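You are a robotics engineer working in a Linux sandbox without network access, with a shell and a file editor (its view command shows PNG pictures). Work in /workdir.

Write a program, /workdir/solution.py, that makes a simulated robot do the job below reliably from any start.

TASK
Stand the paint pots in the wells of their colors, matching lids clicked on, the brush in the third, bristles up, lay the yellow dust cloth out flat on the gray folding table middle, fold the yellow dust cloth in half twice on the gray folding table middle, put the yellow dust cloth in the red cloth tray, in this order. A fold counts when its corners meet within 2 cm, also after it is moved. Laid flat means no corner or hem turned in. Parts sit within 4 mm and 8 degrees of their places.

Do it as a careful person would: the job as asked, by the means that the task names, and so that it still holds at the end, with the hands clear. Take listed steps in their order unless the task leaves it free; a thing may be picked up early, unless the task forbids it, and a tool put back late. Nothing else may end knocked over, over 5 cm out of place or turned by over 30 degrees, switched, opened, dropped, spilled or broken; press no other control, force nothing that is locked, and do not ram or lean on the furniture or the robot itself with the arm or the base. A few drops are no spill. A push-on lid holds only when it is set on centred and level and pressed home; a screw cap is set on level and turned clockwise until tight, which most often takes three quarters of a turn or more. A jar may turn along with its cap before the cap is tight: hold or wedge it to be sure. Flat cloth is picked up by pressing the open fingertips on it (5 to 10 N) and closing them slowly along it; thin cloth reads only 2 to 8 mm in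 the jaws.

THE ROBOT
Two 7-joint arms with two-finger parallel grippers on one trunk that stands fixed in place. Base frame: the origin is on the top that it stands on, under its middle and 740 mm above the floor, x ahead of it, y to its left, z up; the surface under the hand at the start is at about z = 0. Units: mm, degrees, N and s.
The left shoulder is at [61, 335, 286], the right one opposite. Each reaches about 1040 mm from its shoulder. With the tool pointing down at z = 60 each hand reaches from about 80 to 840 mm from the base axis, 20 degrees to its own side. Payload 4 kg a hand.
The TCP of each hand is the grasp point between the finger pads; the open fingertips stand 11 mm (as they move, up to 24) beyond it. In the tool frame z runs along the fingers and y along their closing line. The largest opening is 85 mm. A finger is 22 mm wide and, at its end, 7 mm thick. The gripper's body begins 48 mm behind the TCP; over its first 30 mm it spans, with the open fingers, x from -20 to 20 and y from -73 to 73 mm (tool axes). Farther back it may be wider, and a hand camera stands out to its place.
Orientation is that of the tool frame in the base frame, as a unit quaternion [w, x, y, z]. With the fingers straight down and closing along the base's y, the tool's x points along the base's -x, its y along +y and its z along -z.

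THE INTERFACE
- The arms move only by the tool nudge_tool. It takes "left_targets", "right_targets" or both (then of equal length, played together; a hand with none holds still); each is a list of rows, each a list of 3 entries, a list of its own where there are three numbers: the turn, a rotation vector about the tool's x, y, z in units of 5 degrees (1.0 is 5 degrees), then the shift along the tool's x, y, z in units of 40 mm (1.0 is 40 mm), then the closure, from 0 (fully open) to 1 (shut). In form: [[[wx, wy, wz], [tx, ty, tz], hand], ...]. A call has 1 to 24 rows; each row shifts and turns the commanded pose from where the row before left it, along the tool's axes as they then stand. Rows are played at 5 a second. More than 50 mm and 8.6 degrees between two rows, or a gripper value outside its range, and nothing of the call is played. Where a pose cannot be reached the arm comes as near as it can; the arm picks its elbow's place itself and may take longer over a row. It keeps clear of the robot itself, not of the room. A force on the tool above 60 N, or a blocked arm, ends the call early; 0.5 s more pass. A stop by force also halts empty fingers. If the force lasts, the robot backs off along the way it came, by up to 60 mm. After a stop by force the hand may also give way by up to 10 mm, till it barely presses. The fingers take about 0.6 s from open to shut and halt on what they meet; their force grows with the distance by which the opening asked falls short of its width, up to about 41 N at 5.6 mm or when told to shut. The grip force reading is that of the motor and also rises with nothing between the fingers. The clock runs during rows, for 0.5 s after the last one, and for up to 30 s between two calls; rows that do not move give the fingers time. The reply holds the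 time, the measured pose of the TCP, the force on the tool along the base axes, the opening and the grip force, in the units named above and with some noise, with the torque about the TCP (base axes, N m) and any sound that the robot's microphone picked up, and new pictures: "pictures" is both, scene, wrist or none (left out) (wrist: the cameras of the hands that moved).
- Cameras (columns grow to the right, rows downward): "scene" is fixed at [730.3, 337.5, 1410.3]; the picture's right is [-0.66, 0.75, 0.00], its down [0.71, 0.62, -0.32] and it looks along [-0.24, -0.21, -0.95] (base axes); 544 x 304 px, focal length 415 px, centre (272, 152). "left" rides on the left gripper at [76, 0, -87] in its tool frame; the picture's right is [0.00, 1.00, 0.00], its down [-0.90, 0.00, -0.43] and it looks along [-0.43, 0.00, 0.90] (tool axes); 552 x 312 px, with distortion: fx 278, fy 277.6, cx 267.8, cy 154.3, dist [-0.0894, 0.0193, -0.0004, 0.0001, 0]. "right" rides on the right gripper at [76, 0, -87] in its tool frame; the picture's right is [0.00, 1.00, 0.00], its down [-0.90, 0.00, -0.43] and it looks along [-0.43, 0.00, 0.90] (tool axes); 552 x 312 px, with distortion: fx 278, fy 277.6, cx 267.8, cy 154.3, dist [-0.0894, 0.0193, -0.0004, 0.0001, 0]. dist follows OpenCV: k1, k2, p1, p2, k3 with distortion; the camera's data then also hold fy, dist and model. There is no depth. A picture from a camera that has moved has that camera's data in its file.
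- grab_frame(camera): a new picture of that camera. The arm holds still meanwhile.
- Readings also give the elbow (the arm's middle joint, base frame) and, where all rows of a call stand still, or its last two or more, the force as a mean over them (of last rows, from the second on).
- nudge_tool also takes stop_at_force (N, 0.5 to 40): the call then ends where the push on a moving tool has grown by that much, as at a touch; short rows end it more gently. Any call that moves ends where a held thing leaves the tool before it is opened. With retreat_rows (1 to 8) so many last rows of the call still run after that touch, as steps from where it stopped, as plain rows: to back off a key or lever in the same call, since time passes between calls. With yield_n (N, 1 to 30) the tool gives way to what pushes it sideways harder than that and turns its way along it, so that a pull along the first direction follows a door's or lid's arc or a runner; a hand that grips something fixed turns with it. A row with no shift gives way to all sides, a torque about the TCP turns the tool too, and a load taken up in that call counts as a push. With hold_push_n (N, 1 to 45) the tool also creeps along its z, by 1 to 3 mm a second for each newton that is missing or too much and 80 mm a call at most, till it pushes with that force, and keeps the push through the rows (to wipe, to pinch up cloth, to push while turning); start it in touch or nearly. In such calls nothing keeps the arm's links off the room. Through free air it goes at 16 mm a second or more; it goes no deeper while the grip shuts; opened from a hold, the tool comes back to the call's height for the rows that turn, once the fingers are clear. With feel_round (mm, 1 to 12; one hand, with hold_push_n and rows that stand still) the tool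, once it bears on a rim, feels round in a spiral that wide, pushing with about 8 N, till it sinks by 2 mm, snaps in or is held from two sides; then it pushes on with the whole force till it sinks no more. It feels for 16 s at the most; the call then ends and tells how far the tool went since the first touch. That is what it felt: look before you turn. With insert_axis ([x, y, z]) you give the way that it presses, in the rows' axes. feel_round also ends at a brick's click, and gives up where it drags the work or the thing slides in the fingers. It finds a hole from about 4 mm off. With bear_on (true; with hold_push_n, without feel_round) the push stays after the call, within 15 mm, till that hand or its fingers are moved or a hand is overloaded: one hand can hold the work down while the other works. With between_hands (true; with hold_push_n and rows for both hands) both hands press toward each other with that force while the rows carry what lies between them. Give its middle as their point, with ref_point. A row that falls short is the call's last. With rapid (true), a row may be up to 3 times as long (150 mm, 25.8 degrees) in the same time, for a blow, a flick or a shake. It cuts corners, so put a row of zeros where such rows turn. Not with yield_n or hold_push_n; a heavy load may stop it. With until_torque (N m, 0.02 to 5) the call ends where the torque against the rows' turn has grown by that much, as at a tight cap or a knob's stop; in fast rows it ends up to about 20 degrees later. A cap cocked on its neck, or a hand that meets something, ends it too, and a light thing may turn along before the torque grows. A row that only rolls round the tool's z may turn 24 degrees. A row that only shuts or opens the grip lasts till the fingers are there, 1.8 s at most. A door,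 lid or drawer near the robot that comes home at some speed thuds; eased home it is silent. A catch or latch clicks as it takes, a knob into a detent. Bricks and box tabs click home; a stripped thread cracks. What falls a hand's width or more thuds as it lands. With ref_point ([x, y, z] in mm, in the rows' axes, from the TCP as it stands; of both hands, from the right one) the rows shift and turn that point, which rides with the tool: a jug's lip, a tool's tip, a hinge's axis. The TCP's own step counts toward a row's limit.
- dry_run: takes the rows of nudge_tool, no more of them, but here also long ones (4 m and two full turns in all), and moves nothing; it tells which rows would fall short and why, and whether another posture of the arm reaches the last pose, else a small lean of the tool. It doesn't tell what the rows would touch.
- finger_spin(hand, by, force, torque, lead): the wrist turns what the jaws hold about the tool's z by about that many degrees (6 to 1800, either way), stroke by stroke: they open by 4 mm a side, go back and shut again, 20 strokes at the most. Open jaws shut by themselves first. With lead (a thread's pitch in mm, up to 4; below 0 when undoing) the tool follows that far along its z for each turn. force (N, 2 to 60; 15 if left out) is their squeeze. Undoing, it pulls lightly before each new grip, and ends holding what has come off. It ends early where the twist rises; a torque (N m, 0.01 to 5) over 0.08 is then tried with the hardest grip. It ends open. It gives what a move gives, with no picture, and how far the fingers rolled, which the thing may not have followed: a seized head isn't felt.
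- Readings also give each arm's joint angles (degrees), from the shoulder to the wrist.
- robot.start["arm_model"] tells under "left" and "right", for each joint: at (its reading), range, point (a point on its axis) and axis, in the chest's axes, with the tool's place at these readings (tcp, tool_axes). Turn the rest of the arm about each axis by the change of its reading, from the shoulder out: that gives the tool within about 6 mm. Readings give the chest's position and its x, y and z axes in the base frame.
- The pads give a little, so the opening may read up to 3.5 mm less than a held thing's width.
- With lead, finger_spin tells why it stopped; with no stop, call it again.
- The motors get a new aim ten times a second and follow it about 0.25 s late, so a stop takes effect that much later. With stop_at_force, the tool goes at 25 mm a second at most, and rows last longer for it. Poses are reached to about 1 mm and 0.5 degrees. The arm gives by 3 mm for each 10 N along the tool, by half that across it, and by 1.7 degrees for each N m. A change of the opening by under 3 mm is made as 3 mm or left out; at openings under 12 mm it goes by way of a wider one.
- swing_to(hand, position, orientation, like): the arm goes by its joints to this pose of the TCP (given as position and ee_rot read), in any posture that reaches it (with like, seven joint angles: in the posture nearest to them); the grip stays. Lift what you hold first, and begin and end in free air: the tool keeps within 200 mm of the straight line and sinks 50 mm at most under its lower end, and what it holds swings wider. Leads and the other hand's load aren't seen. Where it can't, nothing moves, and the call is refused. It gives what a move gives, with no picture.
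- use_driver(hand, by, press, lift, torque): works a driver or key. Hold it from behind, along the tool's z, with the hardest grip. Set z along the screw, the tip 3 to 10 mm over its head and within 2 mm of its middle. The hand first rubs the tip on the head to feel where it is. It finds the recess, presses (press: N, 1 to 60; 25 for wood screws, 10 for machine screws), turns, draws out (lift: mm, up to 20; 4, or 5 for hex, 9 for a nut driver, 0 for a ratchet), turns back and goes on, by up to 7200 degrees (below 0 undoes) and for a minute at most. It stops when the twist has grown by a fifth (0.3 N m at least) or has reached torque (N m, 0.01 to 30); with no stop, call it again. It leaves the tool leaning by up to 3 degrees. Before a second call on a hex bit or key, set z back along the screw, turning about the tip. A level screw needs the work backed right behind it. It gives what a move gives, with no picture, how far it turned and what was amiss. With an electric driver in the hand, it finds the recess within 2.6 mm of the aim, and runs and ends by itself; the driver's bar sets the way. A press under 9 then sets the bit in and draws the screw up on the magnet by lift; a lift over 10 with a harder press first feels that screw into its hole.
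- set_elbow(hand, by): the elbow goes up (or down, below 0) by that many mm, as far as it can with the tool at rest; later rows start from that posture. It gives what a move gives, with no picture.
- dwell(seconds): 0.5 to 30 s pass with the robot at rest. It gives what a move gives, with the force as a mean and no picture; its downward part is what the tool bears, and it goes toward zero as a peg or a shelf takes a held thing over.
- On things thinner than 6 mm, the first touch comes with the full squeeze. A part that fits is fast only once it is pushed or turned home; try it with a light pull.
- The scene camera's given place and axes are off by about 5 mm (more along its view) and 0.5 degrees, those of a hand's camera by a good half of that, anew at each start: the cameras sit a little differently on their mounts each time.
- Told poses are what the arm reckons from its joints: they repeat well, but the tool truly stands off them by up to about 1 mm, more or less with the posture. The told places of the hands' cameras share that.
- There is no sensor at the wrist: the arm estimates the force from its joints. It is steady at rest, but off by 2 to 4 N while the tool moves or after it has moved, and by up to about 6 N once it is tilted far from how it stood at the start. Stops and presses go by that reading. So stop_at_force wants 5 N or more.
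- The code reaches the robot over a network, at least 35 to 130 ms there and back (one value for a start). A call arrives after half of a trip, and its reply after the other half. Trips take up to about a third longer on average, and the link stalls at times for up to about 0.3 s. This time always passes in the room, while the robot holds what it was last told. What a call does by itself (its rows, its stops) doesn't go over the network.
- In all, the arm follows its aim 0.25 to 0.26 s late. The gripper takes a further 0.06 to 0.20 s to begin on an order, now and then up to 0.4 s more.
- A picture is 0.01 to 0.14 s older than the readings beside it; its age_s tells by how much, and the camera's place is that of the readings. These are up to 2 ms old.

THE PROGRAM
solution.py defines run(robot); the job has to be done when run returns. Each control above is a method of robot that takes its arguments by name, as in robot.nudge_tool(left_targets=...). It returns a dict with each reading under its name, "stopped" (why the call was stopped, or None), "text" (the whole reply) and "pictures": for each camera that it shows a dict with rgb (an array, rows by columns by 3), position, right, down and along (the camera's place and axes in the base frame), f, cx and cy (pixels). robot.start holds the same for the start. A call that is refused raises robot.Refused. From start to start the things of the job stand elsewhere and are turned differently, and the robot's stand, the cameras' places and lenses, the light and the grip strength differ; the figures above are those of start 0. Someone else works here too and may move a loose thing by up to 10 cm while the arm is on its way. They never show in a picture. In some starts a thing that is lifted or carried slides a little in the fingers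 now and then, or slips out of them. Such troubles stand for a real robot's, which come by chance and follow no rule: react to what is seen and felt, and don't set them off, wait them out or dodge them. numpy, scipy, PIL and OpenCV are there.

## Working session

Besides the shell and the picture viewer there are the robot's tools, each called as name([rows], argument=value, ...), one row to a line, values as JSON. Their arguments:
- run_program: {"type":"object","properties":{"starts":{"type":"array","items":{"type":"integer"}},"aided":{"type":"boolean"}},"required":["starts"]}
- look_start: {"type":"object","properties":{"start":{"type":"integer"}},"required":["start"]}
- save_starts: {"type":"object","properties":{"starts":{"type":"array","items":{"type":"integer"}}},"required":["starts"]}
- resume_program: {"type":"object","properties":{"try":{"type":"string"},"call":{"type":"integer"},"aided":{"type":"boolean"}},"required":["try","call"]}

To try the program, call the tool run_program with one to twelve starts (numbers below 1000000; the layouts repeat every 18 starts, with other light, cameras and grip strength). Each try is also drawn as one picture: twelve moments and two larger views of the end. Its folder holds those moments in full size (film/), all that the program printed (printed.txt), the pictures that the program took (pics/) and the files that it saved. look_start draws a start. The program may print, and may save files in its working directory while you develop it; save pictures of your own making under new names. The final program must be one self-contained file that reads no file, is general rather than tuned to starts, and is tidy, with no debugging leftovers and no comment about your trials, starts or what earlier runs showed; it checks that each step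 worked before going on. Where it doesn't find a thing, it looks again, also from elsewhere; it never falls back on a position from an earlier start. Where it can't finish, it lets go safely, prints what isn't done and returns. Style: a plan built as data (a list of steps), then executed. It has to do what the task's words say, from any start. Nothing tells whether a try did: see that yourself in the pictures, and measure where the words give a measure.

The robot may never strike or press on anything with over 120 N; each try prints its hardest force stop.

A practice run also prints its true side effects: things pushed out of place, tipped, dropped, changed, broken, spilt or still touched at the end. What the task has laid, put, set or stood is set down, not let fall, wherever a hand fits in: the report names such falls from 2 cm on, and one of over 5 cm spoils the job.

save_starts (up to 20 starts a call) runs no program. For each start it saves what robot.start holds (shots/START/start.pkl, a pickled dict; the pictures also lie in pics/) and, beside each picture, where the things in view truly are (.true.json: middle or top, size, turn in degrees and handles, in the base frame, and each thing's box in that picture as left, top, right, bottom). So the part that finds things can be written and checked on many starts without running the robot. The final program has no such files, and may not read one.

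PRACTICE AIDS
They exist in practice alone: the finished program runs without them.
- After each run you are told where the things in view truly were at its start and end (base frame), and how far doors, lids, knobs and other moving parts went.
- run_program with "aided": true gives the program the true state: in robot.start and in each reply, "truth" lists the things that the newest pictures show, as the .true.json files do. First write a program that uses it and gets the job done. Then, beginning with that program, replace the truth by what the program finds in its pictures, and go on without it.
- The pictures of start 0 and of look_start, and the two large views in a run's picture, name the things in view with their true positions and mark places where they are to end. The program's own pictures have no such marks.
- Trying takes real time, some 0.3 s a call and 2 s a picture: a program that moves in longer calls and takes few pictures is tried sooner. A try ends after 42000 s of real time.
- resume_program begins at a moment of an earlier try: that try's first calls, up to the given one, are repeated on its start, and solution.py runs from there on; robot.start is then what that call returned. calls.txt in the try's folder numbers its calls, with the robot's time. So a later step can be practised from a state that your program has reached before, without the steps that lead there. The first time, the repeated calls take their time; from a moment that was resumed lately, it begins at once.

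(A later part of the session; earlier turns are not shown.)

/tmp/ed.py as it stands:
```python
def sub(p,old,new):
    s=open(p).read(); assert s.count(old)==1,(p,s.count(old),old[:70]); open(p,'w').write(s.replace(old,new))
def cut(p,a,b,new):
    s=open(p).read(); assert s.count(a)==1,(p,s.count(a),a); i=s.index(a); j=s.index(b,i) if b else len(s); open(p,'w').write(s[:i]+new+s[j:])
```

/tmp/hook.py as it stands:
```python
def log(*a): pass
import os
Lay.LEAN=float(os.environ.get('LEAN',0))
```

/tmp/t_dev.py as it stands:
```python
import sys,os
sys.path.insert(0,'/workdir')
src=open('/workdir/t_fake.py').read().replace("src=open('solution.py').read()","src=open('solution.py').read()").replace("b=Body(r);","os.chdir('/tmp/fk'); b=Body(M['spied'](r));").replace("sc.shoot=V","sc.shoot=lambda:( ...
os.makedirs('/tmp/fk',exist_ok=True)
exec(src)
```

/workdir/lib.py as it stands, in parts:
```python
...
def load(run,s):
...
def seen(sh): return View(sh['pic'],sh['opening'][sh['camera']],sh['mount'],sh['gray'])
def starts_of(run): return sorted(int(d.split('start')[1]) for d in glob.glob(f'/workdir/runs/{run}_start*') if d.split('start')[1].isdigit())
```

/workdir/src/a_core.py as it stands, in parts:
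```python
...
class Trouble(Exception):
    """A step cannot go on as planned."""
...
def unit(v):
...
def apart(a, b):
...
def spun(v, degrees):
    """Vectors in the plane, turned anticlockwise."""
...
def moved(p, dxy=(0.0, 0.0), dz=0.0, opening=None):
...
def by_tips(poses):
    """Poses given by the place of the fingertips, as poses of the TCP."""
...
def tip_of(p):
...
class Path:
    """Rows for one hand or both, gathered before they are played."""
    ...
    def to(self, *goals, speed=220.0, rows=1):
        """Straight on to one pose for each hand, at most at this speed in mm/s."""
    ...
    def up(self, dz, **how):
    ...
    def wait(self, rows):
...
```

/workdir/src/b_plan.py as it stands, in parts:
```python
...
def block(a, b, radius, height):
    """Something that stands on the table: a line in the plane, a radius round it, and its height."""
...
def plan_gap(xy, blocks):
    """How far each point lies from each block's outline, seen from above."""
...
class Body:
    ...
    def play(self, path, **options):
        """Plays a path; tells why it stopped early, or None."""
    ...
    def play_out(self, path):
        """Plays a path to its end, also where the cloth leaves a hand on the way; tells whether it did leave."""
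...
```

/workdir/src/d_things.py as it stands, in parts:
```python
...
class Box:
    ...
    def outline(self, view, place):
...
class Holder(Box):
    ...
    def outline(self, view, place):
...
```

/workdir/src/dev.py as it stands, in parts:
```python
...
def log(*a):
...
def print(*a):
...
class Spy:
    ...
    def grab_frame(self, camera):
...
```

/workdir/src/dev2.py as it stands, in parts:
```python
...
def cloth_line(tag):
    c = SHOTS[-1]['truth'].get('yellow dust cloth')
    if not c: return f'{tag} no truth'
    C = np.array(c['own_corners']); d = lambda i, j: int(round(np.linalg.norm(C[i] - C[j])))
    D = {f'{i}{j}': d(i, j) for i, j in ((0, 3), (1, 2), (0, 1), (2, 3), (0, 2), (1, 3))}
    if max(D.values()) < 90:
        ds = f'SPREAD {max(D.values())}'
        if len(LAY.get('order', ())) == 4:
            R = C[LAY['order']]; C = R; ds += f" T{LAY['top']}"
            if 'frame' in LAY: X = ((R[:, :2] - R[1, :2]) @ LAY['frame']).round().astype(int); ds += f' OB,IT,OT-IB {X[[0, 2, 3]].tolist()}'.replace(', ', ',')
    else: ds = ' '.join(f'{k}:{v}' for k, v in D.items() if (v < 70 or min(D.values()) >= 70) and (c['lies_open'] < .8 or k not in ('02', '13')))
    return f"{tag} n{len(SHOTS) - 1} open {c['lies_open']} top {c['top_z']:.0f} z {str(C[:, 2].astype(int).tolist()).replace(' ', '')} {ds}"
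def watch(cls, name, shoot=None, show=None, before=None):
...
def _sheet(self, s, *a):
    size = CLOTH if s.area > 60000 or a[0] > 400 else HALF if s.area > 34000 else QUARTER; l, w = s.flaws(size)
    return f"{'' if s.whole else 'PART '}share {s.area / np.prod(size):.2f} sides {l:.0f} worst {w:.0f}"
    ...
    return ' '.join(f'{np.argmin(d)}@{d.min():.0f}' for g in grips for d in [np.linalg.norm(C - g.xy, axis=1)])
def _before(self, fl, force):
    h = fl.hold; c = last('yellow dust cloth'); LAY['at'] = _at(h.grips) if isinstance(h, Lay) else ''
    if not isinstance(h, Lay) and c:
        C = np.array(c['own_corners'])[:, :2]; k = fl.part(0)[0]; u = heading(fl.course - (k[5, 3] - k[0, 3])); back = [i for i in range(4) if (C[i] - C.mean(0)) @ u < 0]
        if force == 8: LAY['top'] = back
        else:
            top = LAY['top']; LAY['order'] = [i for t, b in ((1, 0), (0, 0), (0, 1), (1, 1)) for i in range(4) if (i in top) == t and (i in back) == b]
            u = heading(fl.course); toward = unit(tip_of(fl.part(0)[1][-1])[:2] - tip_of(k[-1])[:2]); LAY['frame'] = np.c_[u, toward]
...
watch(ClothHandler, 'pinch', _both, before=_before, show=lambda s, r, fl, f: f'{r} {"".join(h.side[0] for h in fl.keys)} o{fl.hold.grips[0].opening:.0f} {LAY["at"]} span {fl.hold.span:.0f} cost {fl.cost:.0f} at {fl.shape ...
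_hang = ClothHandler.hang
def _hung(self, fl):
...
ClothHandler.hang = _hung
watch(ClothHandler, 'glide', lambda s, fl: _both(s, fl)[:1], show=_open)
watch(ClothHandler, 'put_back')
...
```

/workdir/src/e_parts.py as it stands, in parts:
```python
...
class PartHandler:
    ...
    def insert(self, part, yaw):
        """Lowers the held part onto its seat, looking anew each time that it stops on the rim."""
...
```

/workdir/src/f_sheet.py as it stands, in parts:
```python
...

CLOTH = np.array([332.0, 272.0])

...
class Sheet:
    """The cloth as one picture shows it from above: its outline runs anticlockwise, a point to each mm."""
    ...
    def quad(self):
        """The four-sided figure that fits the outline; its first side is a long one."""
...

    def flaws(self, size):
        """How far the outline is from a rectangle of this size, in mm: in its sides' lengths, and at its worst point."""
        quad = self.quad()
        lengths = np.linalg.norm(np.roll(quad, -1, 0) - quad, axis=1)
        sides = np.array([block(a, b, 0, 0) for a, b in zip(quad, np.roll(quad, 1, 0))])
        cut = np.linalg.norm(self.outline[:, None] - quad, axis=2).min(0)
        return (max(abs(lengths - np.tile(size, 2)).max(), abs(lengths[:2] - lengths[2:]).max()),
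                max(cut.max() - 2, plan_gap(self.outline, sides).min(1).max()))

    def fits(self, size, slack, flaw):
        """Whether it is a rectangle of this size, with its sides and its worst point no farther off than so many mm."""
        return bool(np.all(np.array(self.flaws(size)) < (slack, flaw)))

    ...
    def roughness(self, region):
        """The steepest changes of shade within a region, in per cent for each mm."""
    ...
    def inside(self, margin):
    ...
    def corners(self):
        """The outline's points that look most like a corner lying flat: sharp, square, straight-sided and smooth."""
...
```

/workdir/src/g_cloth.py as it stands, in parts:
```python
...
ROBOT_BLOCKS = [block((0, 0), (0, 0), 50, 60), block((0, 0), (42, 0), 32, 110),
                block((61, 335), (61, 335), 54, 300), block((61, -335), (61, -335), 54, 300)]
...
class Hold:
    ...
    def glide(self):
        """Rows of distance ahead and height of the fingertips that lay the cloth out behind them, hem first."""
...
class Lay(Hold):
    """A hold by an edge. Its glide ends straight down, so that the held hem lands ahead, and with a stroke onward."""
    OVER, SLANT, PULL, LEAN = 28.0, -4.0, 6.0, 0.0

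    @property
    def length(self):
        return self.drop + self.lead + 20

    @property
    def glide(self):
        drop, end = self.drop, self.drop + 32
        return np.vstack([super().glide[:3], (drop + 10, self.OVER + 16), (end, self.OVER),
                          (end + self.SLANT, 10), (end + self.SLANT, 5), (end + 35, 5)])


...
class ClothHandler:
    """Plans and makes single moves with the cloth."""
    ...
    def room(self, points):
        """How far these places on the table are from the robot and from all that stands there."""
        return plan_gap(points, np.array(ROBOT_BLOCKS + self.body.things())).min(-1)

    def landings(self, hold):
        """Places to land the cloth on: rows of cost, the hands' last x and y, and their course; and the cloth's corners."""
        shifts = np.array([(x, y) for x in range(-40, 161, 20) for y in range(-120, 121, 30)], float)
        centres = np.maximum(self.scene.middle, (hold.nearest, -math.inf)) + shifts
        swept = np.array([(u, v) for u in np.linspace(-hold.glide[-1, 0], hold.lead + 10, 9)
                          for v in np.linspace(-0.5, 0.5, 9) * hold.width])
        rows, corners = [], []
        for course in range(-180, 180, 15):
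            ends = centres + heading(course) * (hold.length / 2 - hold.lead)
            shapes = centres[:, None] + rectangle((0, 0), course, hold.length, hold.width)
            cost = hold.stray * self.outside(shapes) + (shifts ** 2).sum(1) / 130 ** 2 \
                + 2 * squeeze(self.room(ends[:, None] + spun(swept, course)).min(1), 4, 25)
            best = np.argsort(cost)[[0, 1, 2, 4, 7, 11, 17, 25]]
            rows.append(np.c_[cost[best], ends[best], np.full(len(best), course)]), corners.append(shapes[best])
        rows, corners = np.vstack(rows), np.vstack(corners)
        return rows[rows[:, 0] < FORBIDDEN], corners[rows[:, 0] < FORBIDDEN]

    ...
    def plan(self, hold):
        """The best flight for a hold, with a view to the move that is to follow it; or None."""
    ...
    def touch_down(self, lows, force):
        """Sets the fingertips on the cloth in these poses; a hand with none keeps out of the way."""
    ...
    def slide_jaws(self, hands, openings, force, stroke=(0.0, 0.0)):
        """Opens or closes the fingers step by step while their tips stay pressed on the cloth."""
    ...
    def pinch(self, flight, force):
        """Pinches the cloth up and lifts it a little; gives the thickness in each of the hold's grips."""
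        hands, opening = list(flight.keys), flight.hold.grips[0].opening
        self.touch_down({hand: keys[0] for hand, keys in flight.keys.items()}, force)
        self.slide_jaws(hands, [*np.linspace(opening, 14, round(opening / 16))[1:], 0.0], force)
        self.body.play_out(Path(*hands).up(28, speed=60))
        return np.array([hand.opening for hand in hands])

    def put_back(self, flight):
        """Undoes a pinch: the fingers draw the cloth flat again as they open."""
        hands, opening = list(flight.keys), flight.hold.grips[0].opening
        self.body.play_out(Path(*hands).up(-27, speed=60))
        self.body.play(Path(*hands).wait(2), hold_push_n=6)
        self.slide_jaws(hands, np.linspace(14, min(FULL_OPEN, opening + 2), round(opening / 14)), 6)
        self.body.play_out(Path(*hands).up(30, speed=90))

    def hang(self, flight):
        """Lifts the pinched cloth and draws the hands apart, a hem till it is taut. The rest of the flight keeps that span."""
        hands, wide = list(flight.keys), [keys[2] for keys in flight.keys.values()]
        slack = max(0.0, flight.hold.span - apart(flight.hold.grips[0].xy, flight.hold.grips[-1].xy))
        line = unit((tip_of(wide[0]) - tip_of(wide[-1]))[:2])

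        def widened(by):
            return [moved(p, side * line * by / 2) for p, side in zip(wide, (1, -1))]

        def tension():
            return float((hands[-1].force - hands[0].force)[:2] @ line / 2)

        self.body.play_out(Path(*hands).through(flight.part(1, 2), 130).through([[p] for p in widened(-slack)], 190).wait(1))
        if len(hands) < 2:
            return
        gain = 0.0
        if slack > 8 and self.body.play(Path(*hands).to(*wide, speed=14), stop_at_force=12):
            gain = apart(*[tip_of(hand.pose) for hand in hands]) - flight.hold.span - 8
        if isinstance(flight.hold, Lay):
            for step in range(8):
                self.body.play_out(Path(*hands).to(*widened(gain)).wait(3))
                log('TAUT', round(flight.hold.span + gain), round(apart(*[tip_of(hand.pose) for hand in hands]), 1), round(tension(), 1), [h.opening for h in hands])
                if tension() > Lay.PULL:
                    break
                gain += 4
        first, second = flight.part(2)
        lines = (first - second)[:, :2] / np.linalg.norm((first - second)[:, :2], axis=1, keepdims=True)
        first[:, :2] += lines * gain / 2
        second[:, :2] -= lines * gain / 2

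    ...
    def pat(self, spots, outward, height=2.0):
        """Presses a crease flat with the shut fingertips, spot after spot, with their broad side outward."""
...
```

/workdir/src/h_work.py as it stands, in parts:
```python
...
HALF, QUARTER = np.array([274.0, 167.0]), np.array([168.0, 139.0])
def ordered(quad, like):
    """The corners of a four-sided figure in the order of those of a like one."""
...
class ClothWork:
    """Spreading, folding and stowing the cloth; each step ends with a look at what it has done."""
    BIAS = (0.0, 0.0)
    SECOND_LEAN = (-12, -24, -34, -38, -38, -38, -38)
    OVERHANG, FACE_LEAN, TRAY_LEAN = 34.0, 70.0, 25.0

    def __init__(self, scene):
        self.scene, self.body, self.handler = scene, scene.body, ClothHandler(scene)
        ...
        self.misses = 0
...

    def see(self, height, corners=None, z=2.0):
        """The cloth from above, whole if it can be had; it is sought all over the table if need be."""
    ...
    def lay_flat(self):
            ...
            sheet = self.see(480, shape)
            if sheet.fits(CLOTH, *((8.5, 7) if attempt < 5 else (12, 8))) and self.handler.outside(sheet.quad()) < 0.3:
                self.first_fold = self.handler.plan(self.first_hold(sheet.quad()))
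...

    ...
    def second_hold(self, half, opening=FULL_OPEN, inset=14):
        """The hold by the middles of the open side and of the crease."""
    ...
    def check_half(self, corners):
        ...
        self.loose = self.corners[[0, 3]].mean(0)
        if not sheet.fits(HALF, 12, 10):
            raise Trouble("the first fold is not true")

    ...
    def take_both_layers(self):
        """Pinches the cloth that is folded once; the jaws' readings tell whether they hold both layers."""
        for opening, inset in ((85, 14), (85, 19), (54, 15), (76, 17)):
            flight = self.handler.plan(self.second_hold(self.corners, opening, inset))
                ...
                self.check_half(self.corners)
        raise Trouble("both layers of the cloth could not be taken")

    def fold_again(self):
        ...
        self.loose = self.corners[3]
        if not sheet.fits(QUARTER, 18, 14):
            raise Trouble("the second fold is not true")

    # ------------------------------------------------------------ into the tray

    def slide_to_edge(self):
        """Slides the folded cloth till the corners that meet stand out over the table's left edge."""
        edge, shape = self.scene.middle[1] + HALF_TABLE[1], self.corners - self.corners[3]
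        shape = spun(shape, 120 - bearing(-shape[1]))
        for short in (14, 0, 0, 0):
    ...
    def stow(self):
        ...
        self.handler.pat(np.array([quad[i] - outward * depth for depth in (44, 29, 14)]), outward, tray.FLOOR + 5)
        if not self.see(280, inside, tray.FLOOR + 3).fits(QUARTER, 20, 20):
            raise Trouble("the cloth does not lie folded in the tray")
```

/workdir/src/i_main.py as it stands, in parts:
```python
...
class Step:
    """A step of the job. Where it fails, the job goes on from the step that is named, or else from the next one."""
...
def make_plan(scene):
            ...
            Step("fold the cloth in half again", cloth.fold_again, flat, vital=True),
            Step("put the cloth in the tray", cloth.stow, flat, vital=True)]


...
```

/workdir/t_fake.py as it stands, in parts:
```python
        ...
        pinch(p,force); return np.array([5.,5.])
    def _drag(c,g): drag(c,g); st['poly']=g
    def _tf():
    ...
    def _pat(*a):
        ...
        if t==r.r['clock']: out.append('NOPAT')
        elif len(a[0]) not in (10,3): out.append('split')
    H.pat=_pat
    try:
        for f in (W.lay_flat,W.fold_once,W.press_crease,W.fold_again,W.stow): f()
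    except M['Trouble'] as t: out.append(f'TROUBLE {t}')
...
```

View /workdir/v/a.png

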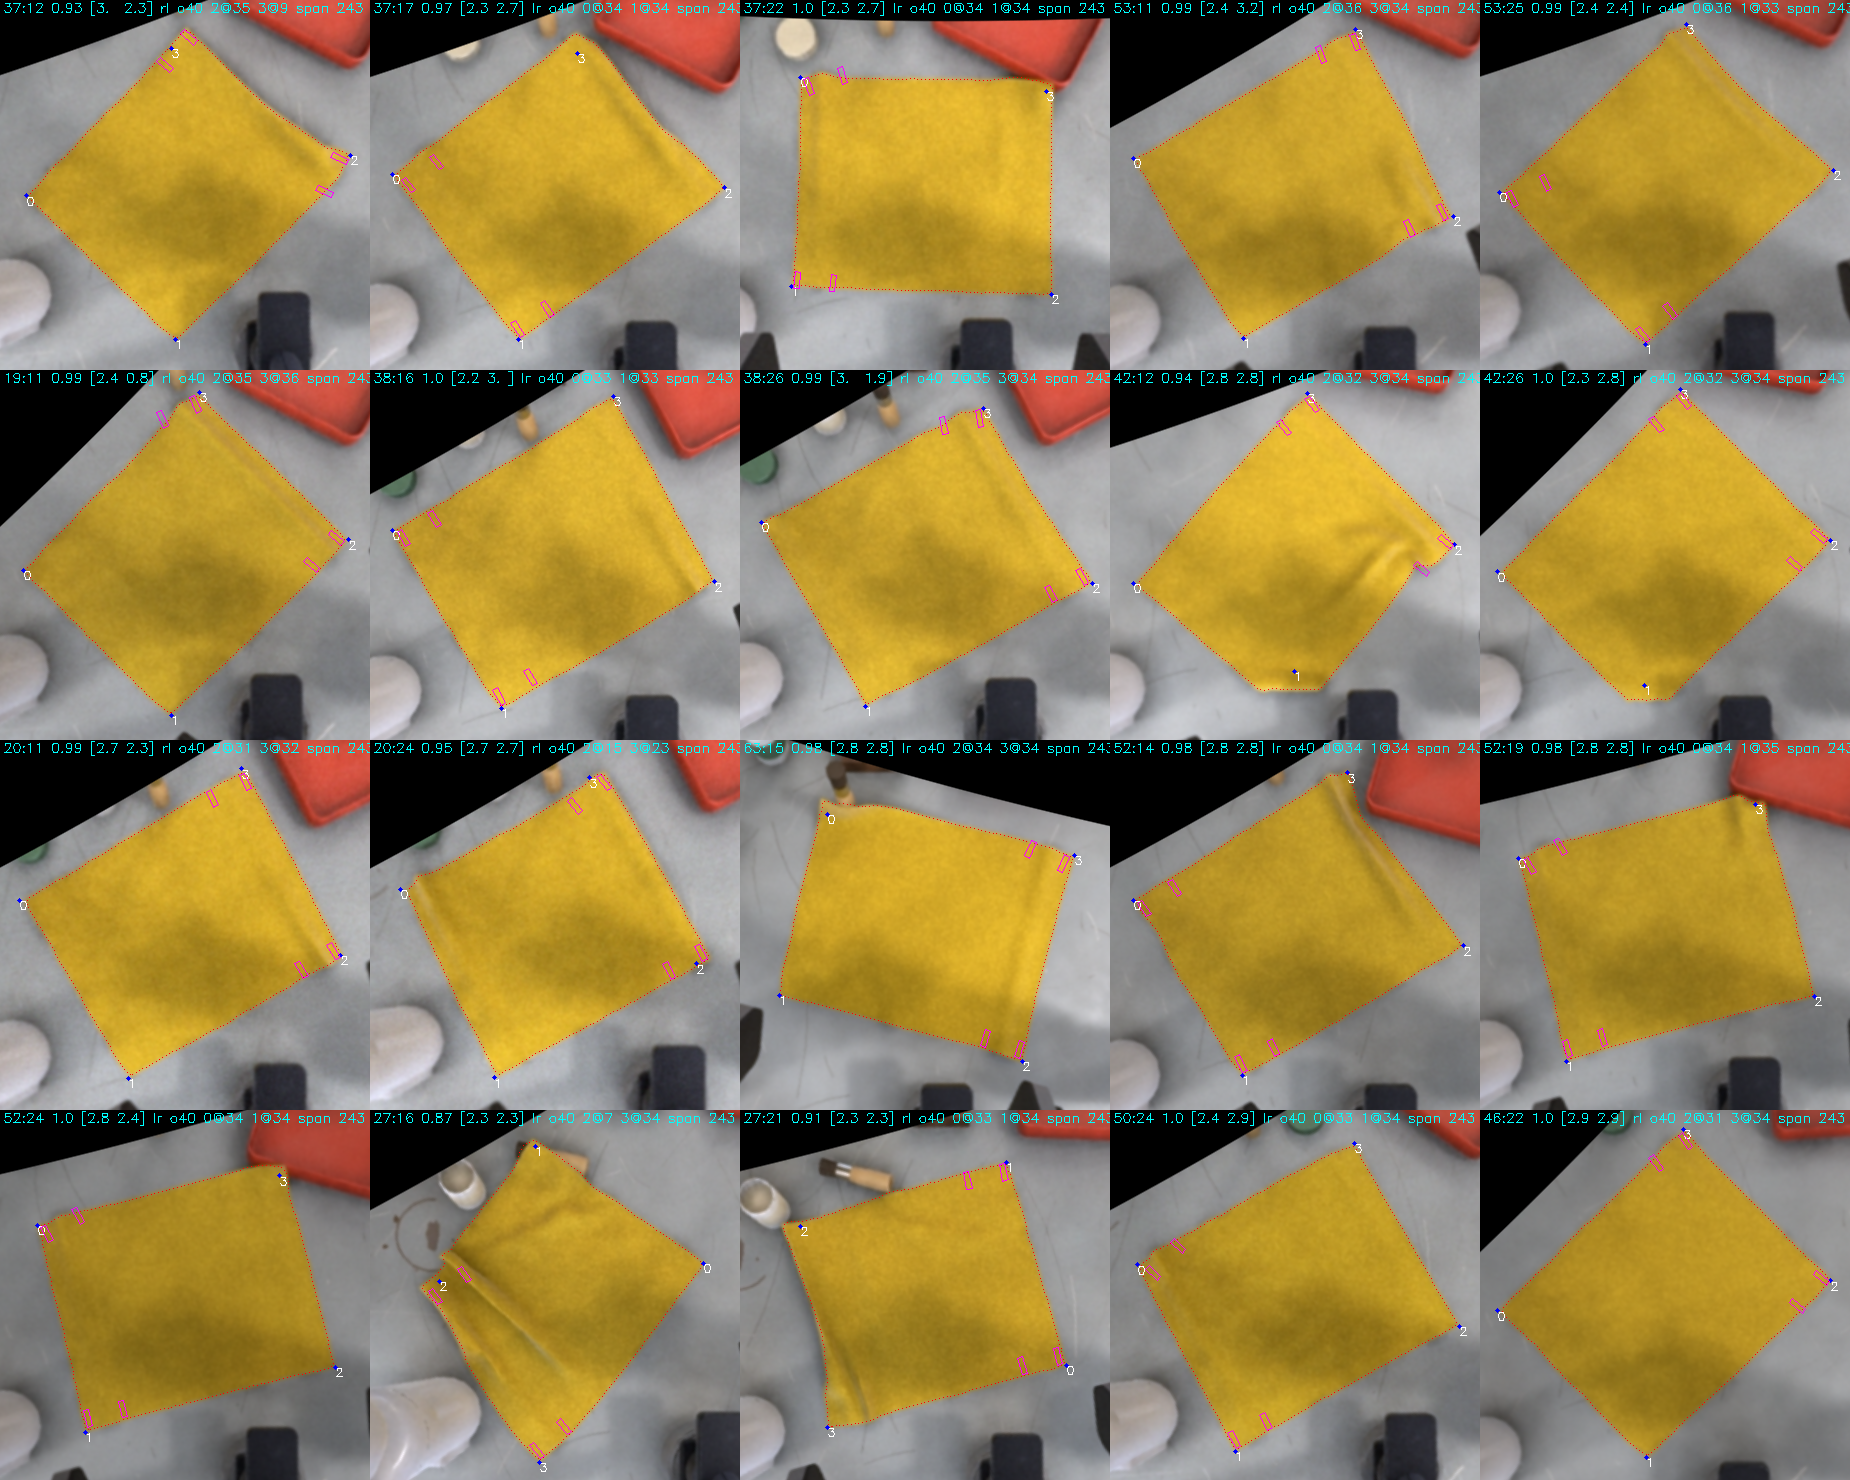

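```bash
cd /workdir && sed -n 88,116p src/d_things.py; cat > t_sides.py <<'E'
import sys,re
from lib import *
run=sys.argv[1]
for s in starts_of(run):
    S=load(run,s)
    for l in open(f'runs/{run}_start{s}/log.txt'):
        m=re.search(r'^EV \d+ see .*\| n(\d+)',l)
        if not m: continue
        sh=S[int(m.group(1))]; c=sh['truth']['yellow dust cloth']
        if c['lies_open']<.93: continue
        C=np.array(c['own_corners']); t=Sheet(seen(sh),np.array(c['centre'][:2])); q=t.quad()
        q=np.array([q[np.argmin(np.linalg.norm(q-p[:2],axis=1))] for p in C])
        P=((0,3),(1,2),(0,1),(2,3))
        print(s,sh['n'],'top',round(c['top_z']),'true',[round(apart(C[i],C[j])) for i,j in P],'seen',[round(apart(q[i],q[j])) for i,j in P],'flaws',np.round(t.flaws(CLOTH)),'off',(q.mean(0)-C[:,:2].mean(0)).round(1),'rough',round(t.roughness(t.inside(6)),1))
E
python3 t_sides.py 021
```

```text
        return share > 0.35


class Tray(Box):
    name = "tray"
    COLOUR, LENGTH, WIDTH, TOP = "red", 225.0, 195.0, 30.0
    INSIDE, FLOOR = np.array([214.0, 184.0]), 4.0

    @property
    def blocks(self):
        corners = rectangle(self.xy, self.yaw, self.LENGTH - 5, self.WIDTH - 5)
        return [block(a, b, 3, self.TOP) for a, b in zip(corners, np.roll(corners, 1, 0))]


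class Holder(Box):
    """The block with the three wells; its yaw is the heading from the brush's well to the others."""
    name = "pot holder"
    COLOUR, LENGTH, WIDTH, TOP = "wood", 186.0, 80.0, 22.0
    FLOOR = 5.0
    WELLS = {"handle": ((-65.0, -8.0), 12.0), "green": ((-5.0, -8.0), 23.0), "cream": ((61.0, -8.0), 23.0)}

    def well(self, colour):
        return self.xy + spun(self.WELLS[colour][0], self.yaw)

    @property
    def blocks(self):
        return [block(self.xy + spun((-73, v), self.yaw), self.xy + spun((73, v), self.yaw), 24, self.TOP)
                for v in (-20, 20)]

19 11 top 12 true [326, 324, 269, 273] seen [322, 327, 268, 278] flaws [10.  5.] off [-1.4  1.5] rough 1.1
19 15 top 17 true [324, 307, 271, 270] seen [313, 307, 272, 277] flaws [25. 11.] off [-0.4  5.6] rough 1.1
19 20 top 9 true [330, 328, 272, 269] seen [322, 331, 271, 277] flaws [10.  5.] off [-1.9  3.7] rough 1.0
19 25 top 12 true [337, 322, 273, 273] seen [335, 326, 271, 276] flaws [9. 4.] off [-1.4  1.8] rough 1.0
19 30 top 9 true [330, 331, 273, 266] seen [319, 334, 272, 275] flaws [14.  6.] off [-0.8  5.9] rough 1.0
19 32 top 9 true [330, 331, 273, 266] seen [320, 333, 271, 274] flaws [13.  7.] off [-0.5  5.5] rough 1.0
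20 11 top 14 true [336, 319, 271, 274] seen [334, 320, 267, 275] flaws [14.  4.] off [-0.5 -3.4] rough 1.1
20 15 top 7 true [335, 329, 271, 278] seen [333, 330, 266, 278] flaws [12.  4.] off [-1.9 -3.4] rough 1.1
20 20 top 8 true [331, 336, 273, 278] seen [326, 333, 272, 275] flaws [7. 5.] off [ 1.  -4.5] rough 1.0
20 24 top 14 true [286, 302, 274, 279] seen [302, 317, 271, 276] flaws [30.  6.] off [  3.4 -11.6] rough 1.1
27 26 top 12 true [321, 331, 270, 270] seen [316, 325, 272, 276] flaws [16.  9.] off [2.4 4.9] rough 1.1
27 28 top 12 true [321, 331, 270, 270] seen [316, 326, 272, 277] flaws [16. 10.] off [2.1 5.3] rough 1.1
37 12 top 18 true [269, 330, 269, 270] seen [295, 318, 270, 276] flaws [37. 14.] off [-0.2 -3.4] rough 1.1
37 17 top 17 true [288, 333, 270, 259] seen [307, 332, 270, 278] flaws [26.  7.] off [ 5.8 -0.7] rough 1.1
37 22 top 30 true [321, 337, 272, 264] seen [325, 332, 272, 278] flaws [7. 6.] off [ 3.3 -2.9] rough 1.0
37 26 top 26 true [326, 330, 265, 260] seen [329, 324, 273, 273] flaws [ 8. 11.] off [-0.8 -2.8] rough 1.0
37 28 top 26 true [326, 330, 265, 260] seen [329, 324, 272, 273] flaws [ 8. 11.] off [-0.6 -2.8] rough 1.0
38 12 top 6 true [334, 332, 270, 278] seen [332, 332, 267, 279] flaws [11.  4.] off [-0.5  3.1] rough 1.0
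38 16 top 12 true [336, 322, 272, 275] seen [335, 325, 269, 276] flaws [10.  5.] off [-2.2  0.9] rough 1.0
38 21 top 6 true [333, 332, 272, 273] seen [329, 327, 274, 272] flaws [5. 7.] off [-3.4 -2.8] rough 1.0
38 26 top 10 true [325, 336, 275, 269] seen [320, 330, 274, 276] flaws [12.  6.] off [0.4 1.2] rough 1.0
38 31 top 9 true [332, 335, 275, 271] seen [326, 333, 274, 275] flaws [7. 5.] off [-0.1  1.8] rough 1.0
38 33 top 9 true [332, 335, 275, 271] seen [325, 333, 274, 275] flaws [8. 5.] off [-0.4  2.1] rough 1.0
42 12 top 17 true [335, 265, 238, 274] seen [332, 311, 265, 271] flaws [21. 32.] off [-12.2   2.2] rough 1.4
42 17 top 17 true [333, 288, 239, 270] seen [325, 322, 272, 273] flaws [10. 31.] off [-13.3   1.9] rough 1.1
42 22 top 7 true [332, 304, 241, 273] seen [327, 330, 270, 277] flaws [ 6. 24.] off [-13.1  -0.9] rough 1.0
42 26 top 6 true [336, 306, 242, 276] seen [333, 333, 269, 277] flaws [ 9. 23.] off [-12.7  -1.9] rough 1.0
46 12 top 6 true [336, 332, 268, 275] seen [332, 333, 267, 279] flaws [11.  4.] off [-0.3  0.1] rough 0.9
46 17 top 7 true [335, 331, 271, 276] seen [332, 335, 268, 279] flaws [10.  4.] off [-0.4 -0. ] rough 0.9
46 22 top 6 true [338, 332, 272, 274] seen [331, 334, 270, 277] flaws [7. 4.] off [-1.3 -0.2] rough 0.9
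46 27 top 6 true [337, 331, 272, 276] seen [334, 332, 269, 278] flaws [9. 5.] off [-0.6  0.6] rough 0.9
46 30 top 6 true [337, 331, 272, 276] seen [334, 333, 269, 278] flaws [9. 4.] off [-0.9  0. ] rough 0.8
50 14 top 6 true [334, 332, 270, 274] seen [330, 331, 268, 279] flaws [10.  4.] off [-0.8  0.7] rough 1.1
50 19 top 10 true [327, 332, 272, 274] seen [324, 332, 268, 278] flaws [10.  7.] off [0.7 2.1] rough 1.1
50 24 top 10 true [323, 334, 274, 274] seen [322, 332, 275, 274] flaws [10.  6.] off [2.7 2.6] rough 1.1
50 29 top 11 true [326, 336, 274, 276] seen [322, 334, 274, 275] flaws [12.  4.] off [ 1.2 -0.4] rough 1.1
52 14 top 16 true [324, 333, 268, 271] seen [303, 336, 268, 279] flaws [33. 17.] off [-1.7  4.3] rough 1.2
52 19 top 21 true [316, 334, 271, 262] seen [324, 332, 273, 272] flaws [ 9. 13.] off [ 7.7 -2.1] rough 1.0
52 24 top 31 true [321, 336, 276, 259] seen [328, 333, 274, 275] flaws [5. 7.] off [ 7.4 -0.6] rough 0.9
53 11 top 14 true [334, 316, 274, 274] seen [334, 319, 270, 272] flaws [15.  5.] off [-0.6  1. ] rough 1.0
53 16 top 7 true [332, 330, 274, 272] seen [327, 333, 269, 275] flaws [6. 5.] off [-2.6  1.1] rough 1.0
53 20 top 12 true [334, 322, 273, 275] seen [332, 322, 270, 275] flaws [10.  5.] off [-3.1 -0.3] rough 1.0
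53 25 top 12 true [327, 333, 273, 269] seen [318, 332, 270, 276] flaws [14.  6.] off [-3.   2.8] rough 1.0
63 11 top 6 true [334, 326, 272, 275] seen [331, 330, 266, 276] flaws [10.  5.] off [-1.3  0.4] rough 1.0
63 15 top 43 true [326, 327, 244, 276] seen [330, 327, 268, 276] flaws [ 8. 12.] off [9.3 2.5] rough 1.0
63 20 top 6 true [335, 333, 272, 276] seen [332, 333, 269, 277] flaws [8. 5.] off [-1.3  1.4] rough 0.9
63 25 top 8 true [330, 336, 272, 274] seen [324, 331, 273, 275] flaws [8. 6.] off [2.2 1.2] rough 1.0
```

```bash
cd /workdir
python3 - <<'E'
import sys; sys.path.insert(0,'/tmp')
from ed import *
p='src/g_cloth.py'
sub(p,"    OVER, SLANT, PULL, LEAN = 28.0, -4.0, 6.0, 0.0","    OVER, SLANT, PULL, LEAN = 28.0, -4.0, 2.8, 28.0")
sub(p,"""            for step in range(8):
                self.body.play_out(Path(*hands).to(*widened(gain)).wait(3))
                log('TAUT', round(flight.hold.span + gain), round(apart(*[tip_of(hand.pose) for hand in hands]), 1), round(tension(), 1), [h.opening for h in hands])
                if tension() > Lay.PULL:
                    break
                gain += 4
""","""            for gain in gain + np.arange(0, 21, 4):
                self.body.play_out(Path(*hands).to(*widened(gain)).wait(3))
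                if tension() > Lay.PULL:
                    break
            log('EV taut', round(flight.hold.span + gain), round(tension(), 1))
""")
sub(p,"""        return plan_gap(points, np.array(ROBOT_BLOCKS + self.body.things())).min(-1)
""","""        tray = self.scene.tray
        beside = (abs(spun(points - tray.xy, -tray.yaw)) - (tray.LENGTH / 2, tray.WIDTH / 2)).max(-1)
        return np.minimum(plan_gap(points, np.array(ROBOT_BLOCKS + self.body.things())).min(-1), beside)
""")
sub(p,"""        swept = np.array([(u, v) for u in np.linspace(-hold.glide[-1, 0], hold.lead + 10, 9)
                          for v in np.linspace(-0.5, 0.5, 9) * hold.width])
""","""        along, aside = np.linspace(-hold.glide[-1, 0], hold.lead + 10, 21), np.linspace(-0.5, 0.5, 17) * hold.width
        swept = np.array([*itertools.product(along, aside[::8]), *itertools.product(along[::10], aside)])
""")
sub(p,"""        self.slide_jaws(hands, [*np.linspace(opening, 14, round(opening / 16))[1:], 0.0], force)
        self.body.play_out(Path(*hands).up(28, speed=60))
        return np.array([hand.opening for hand in hands])
""","""        self.slide_jaws(hands, [*np.linspace(opening, 14, round(opening / 16))[1:], 0.0], force)
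        self.body.play_out(Path(*hands).up(28, speed=60))
        return np.array([hand.opening for hand in hands])

    def gather(self, flight, stages, force):
        \"\"\"Pinches up two layers in stages, each from one opening to another, so that both rise in one ridge.\"\"\"
        hands, body = list(flight.keys), self.body
        tips = [np.r_[tip_of(keys[0]), keys[0, 3:]] for keys in flight.keys.values()]
        for stage, (wide, narrow) in enumerate(stages):
            lows = [by_tips(moved(p, opening=wide)) for p in tips]
            if stage:
                body.play_out(Path(*hands).up(5, speed=40).to(*[moved(low, dz=9) for low in lows], rows=4).wait(1))
                self.mark('reopened')
                body.play_out(Path(*hands).to(*[moved(low, dz=2) for low in lows]))
                body.play(Path(*hands).wait(4), hold_push_n=force)
            else:
                self.touch_down(dict(zip(hands, lows)), force)
            slow = np.arange(wide, max(narrow, wide - 26, 14), -4.0)[1:]
            self.slide_jaws(hands, slow, force)
            self.mark('slow')
            self.slide_jaws(hands, [*np.arange(slow[-1], max(narrow, 12), -8.0)[1:], narrow], force)
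        body.play_out(Path(*hands).up(28, speed=60))
        return np.array([hand.opening for hand in hands])

    def mark(self, tag):
        pass
""")
p='src/f_sheet.py'
sub(p,"CLOTH = np.array([332.0, 272.0])","CLOTH = np.array([333.0, 272.0])")
cut(p,"    def flaws(self, size):","    @property\n    def folded",'''    def flaws(self, size):
        """How far the outline is from a rectangle of this size, in mm: in its length, its width, and at its worst point."""
        quad = self.quad()
        lengths = np.linalg.norm(np.roll(quad, -1, 0) - quad, axis=1)
        sides = np.array([block(a, b, 0, 0) for a, b in zip(quad, np.roll(quad, 1, 0))])
        cut = np.linalg.norm(self.outline[:, None] - quad, axis=2).min(0)
        return np.r_[abs(lengths.reshape(2, 2) - size).max(0), max(cut.max() - 2, plan_gap(self.outline, sides).min(1).max())]

    def fits(self, size, *limits):
        return bool(np.all(self.flaws(size) < limits))

''')
p='src/h_work.py'
sub(p,"*((8.5, 7) if attempt < 5 else (12, 8))","*((7, 10, 7.5) if attempt < 3 else (12, 12, 8))")
sub(p,"fits(HALF, 12, 10)","fits(HALF, 12, 12, 10)")
sub(p,"fits(QUARTER, 18, 14)","fits(QUARTER, *self.QUARTER_LIMITS)")
sub(p,"fits(QUARTER, 20, 20)","fits(QUARTER, 20, 20, 20)")
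sub(p,"    BIAS = (0.0, 0.0)\n","    BIAS = (0.0, 0.0)\n    QUARTER_LIMITS = (30, 30, 25)\n    STAGES = [((46, 0), (46, 0)), ((46, 22), (68, 0)), ((76, 0),)]\n")
cut(p,"        for opening, inset in ((85, 14), (85, 19)","        raise Trouble(\"both layers","""        for stages in self.STAGES:
            flight = self.handler.plan(self.second_hold(self.corners, 46 + 30 * (len(stages) < 3)))
            if flight:
                held = self.handler.gather(flight, stages, 10)
                if held[0] > 4.15 and held[1] > 2.5 and held.max() < 9.5:
                    return flight
                self.handler.put_back(flight)
                self.check_half(self.corners)
""")
sub(p,"""            raise Trouble("the second fold is not true")
""","""            raise Trouble("the second fold is not true")

    def press_second_crease(self):
        a, b = self.corners[:2]
        line, outward = unit(b - a), unit(a + b - self.corners[2] - self.corners[3])
        self.handler.pat(np.linspace(a + line * 13, b - line * 13, 6) - outward * 9, outward, 5.0)
        self.corners = ordered(self.see(260, self.corners, 3).quad(), self.corners)
""")
p='src/i_main.py'
sub(p,"""            Step("put the cloth in the tray\"""","""            Step("press the second crease", cloth.press_second_crease, flat, vital=True),
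            Step("put the cloth in the tray\"""")
p='src/dev2.py'
sub(p,"l, w = s.flaws(size)","l = s.flaws(size).round().astype(int); q = s.quad(); L = np.linalg.norm(np.roll(q, -1, 0) - q, axis=1).round().astype(int).tolist()")
sub(p,"""share {s.area / np.prod(size):.2f} sides {l:.0f} worst {w:.0f}\"""","""{L} worst {l[2]}\".replace(', ', ',')""")
sub(p,"def _before(self, fl, force):","def _before(self, fl, force, *more):")
cut(p,"_hang = ClothHandler.hang","watch(ClothHandler, 'glide'","""watch(ClothHandler, 'gather', _both, before=_before, show=lambda s, r, fl, st, f: f'{r} {"".join(h.side[0] for h in fl.keys)} {st} cost {fl.cost:.0f} at {fl.shape.mean(0).round().astype(int)} c{fl.course:.0f}')
def _mark(self, tag):
    for h in self.body.hands: self.body.robot.tag = tag; self.body.robot.grab_frame(camera=h.side)
ClothHandler.mark = _mark
""")
E
cat > src/x8.py <<'E'
LIST = [38, 46, 63, 50, 20, 28, 45, 53, 19, 48, 64, 35]
CAP = 620
def vary(V):
    S = ClothWork.STAGES; ClothWork.STAGES = S[V % 3:] + S[:V % 3]
    log('VARIANT', ClothWork.STAGES[0])
E
sed -i 's/    def _drag(c,g)/    gather=H.gather\n    def _gather(p,st,f): out.append(f"fold2: {p.cost:.0f} at {p.shape.mean(0).round().astype(int)} c{p.course:.0f}"); gather(p,st,f); return np.array([5.,5.])\n    H.gather=_gather\n    def _drag(c,g)/; s/W.fold_again,W.stow/W.fold_again,W.press_second_crease,W.stow/; s/not in (10,3)/not in (10,6,3)/' t_fake.py
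echo "def log(*a): pass" > /tmp/hook.py
./build.sh /tmp/hook.py && (python3 t_fake.py 1 2 9 17 > /tmp/o0.txt 2>&1 & python3 t_fake.py 10 12 14 > /tmp/o1.txt 2>&1; wait; cat /tmp/o0.txt /tmp/o1.txt)
```

```text
1  [200 100] 352 s | 2c s243 2@33 3@35: 16 at [310 220] c-30 o0.38 5s | 2c s243: 11 at [230  40] c75 o0.08 13s | fold: 7 at [240 130] c-30 o0.00 4s | fold2: 4 at [260  70] c60 | SWING | tray:2
2  [150 100] 305 s | 2c s243 2@33 3@27: 7 at [230 100] c-45 o0.11 5s | fold: 3 at [250 100] c-15 o0.01 6s | fold2: 3 at [210  70] c45 | tray:0
9  [150  50] 266 s | 2c s243 2@32 3@33: 11 at [250  20] c-105 o0.15 4s | fold: 8 at [230  50] c15 o0.00 7s | fold2: 8 at [210  20] c-75 | tray:0
17 (true) [250 100] 304 s | 2c s243: 5 at [230 100] c-60 o0.01 5s | SWING | fold: 2 at [270  70] c-15 o0.00 7s | fold2: 1 at [270 100] c-75 | tray:0
10  [250 100] 281 s | 2c s243 2@33 3@34: 1 at [250 100] c-45 o0.01 6s | fold: 1 at [270  70] c0 o0.00 7s | fold2: 1 at [270 100] c-75 | tray:0
12  [250 100] 271 s | 2c s243 2@33 3@34: 1 at [250 100] c-45 o0.01 5s | fold: 1 at [270  70] c-15 o0.00 6s | fold2: 1 at [270 100] c-75 | tray:0
14 (true) [200 100] 303 s | 2c s243: 7 at [230  70] c-60 o0.04 5s | fold: 3 at [240  70] c-15 o0.00 7s | fold2: 2 at [260  70] c60 | tray:2
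```

```bash
cd /workdir && python3 - <<'E'
import sys; sys.path.insert(0,'/tmp')
from ed import *
sub('src/g_cloth.py',"np.linspace(-hold.glide[-1, 0], hold.lead + 10, 21)","np.linspace(20 - hold.glide[-1, 0], hold.lead + 6, 21)")
E
./build.sh /tmp/hook.py && python3 t_fake.py 1 & sleep 3; cd /workdir; sed -i 's/^CAP = 620/CAP = 600/' src/x8.py; ./build.sh src/dev.py src/x8.py src/dev2.py && rm -f /tmp/fk/log.txt && timeout 300 python3 /tmp/t_dev.py 10 2>&1 | tail -5; grep ^EV /tmp/fk/log.txt | cut -c1-150 | head -30; wait
```

```text
1  [200 100] 295 s | 2c s243 2@33 3@35: 5 at [230 130] c-45 o0.05 4s | fold: 2 at [240  70] c-15 o0.00 4s | fold2: 2 at [220 130] c-105 | tray:0
10  [250 100] 279 s | 2c s243 2@33 3@34: 1 at [250 100] c-45 o0.01 5s | fold: 1 at [270  70] c-15 o0.00 5s | fold2: 1 at [270 100] c-75 | tray:0
EV 11 see [287,163,243,204] worst 119 | n1 open 0.32 top 70 z [1,14,1,1] 03:184 12:153 01:127 23:218 02:177 13:285
EV 22 pinch [3. 3.] rl o40 2@33 3@34 span 243 cost 1 at [250 100] c-45 | n3 open 0.32 top 70 z [1,14,1,1] 03:184 12:153 01:127 23:218 02:177 13:285
EV taut 263 0.0
EV 44 glide [3.0, 3.0] | n4 open 0.32 top 70 z [1,14,1,1] 03:184 12:153 01:127 23:218 02:177 13:285
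EV 67 see [332,273,332,273] worst 1 | n5 open 0.32 top 70 z [1,14,1,1] 03:184 12:153 01:127 23:218 02:177 13:285
EV 77 pinch [3. 3.] rl o46  span 243 cost 1 at [270  70] c-15 | n7 open 0.32 top 70 z [1,14,1,1] 03:184 12:153 01:127 23:218 02:177 13:285
EV 84 glide [3.0, 3.0] | n8 open 0.32 top 70 z [1,14,1,1] 03:184 12:153 01:127 23:218 02:177 13:285
EV 96 see [272,167,272,167] worst 1 | n9 open 0.32 top 70 z [1,14,1,1] 03:184 12:153 01:127 23:218 02:177 13:285
EV 130 pat  
EV 135 see [272,167,272,167] worst 1 | n10 open 0.32 top 70 z [1,14,1,1] 03:184 12:153 01:127 23:218 02:177 13:285
EV 154 gather [3. 3.] lr ((46, 0), (46, 0)) cost 1 at [270 100] c-75 | n18 open 0.32 top 70 z [1,14,1,1] 03:184 12:153 01:127 23:218 02:177 13:285
EV 161 glide [3.0, 3.0] | n19 open 0.32 top 70 z [1,14,1,1] 03:184 12:153 01:127 23:218 02:177 13:285
EV 172 see [167,136,167,136] worst 1 | n20 open 0.32 top 70 z [1,14,1,1] 03:184 12:153 01:127 23:218 02:177 13:285
EV 195 pat  
EV 201 see [167,136,167,136] worst 1 | n21 open 0.32 top 70 z [1,14,1,1] 03:184 12:153 01:127 23:218 02:177 13:285
EV 219 drag  
EV 221 see [167,136,167,136] worst 1 | n23 open 0.32 top 70 z [1,14,1,1] 03:184 12:153 01:127 23:218 02:177 13:285
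EV 228 drag  
EV 231 see [167,136,167,136] worst 1 | n24 open 0.32 top 70 z [1,14,1,1] 03:184 12:153 01:127 23:218 02:177 13:285
EV stow [70.0]  | n25 open 0.32 top 70 z [1,14,1,1] 03:184 12:153 01:127 23:218 02:177 13:285
EV stow [3.0]  | n26 open 0.32 top 70 z [1,14,1,1] 03:184 12:153 01:127 23:218 02:177 13:285
EV stow [3.0]  | n27 open 0.32 top 70 z [1,14,1,1] 03:184 12:153 01:127 23:218 02:177 13:285
EV stow [3.0]  | n28 open 0.32 top 70 z [1,14,1,1] 03:184 12:153 01:127 23:218 02:177 13:285
EV stow [32.0]  | n29 open 0.32 top 70 z [1,14,1,1] 03:184 12:153 01:127 23:218 02:177 13:285
EV stow [32.0]  | n30 open 0.32 top 70 z [1,14,1,1] 03:184 12:153 01:127 23:218 02:177 13:285
EV 262 see [168,138,168,138] worst 1 | n31 open 0.32 top 70 z [1,14,1,1] 03:184 12:153 01:127 23:218 02:177 13:285
EV 275 pat  
EV 279 see [168,138,168,138] worst 1 | n32 open 0.32 top 70 z [1,14,1,1] 03:184 12:153 01:127 23:218 02:177 13:285
```

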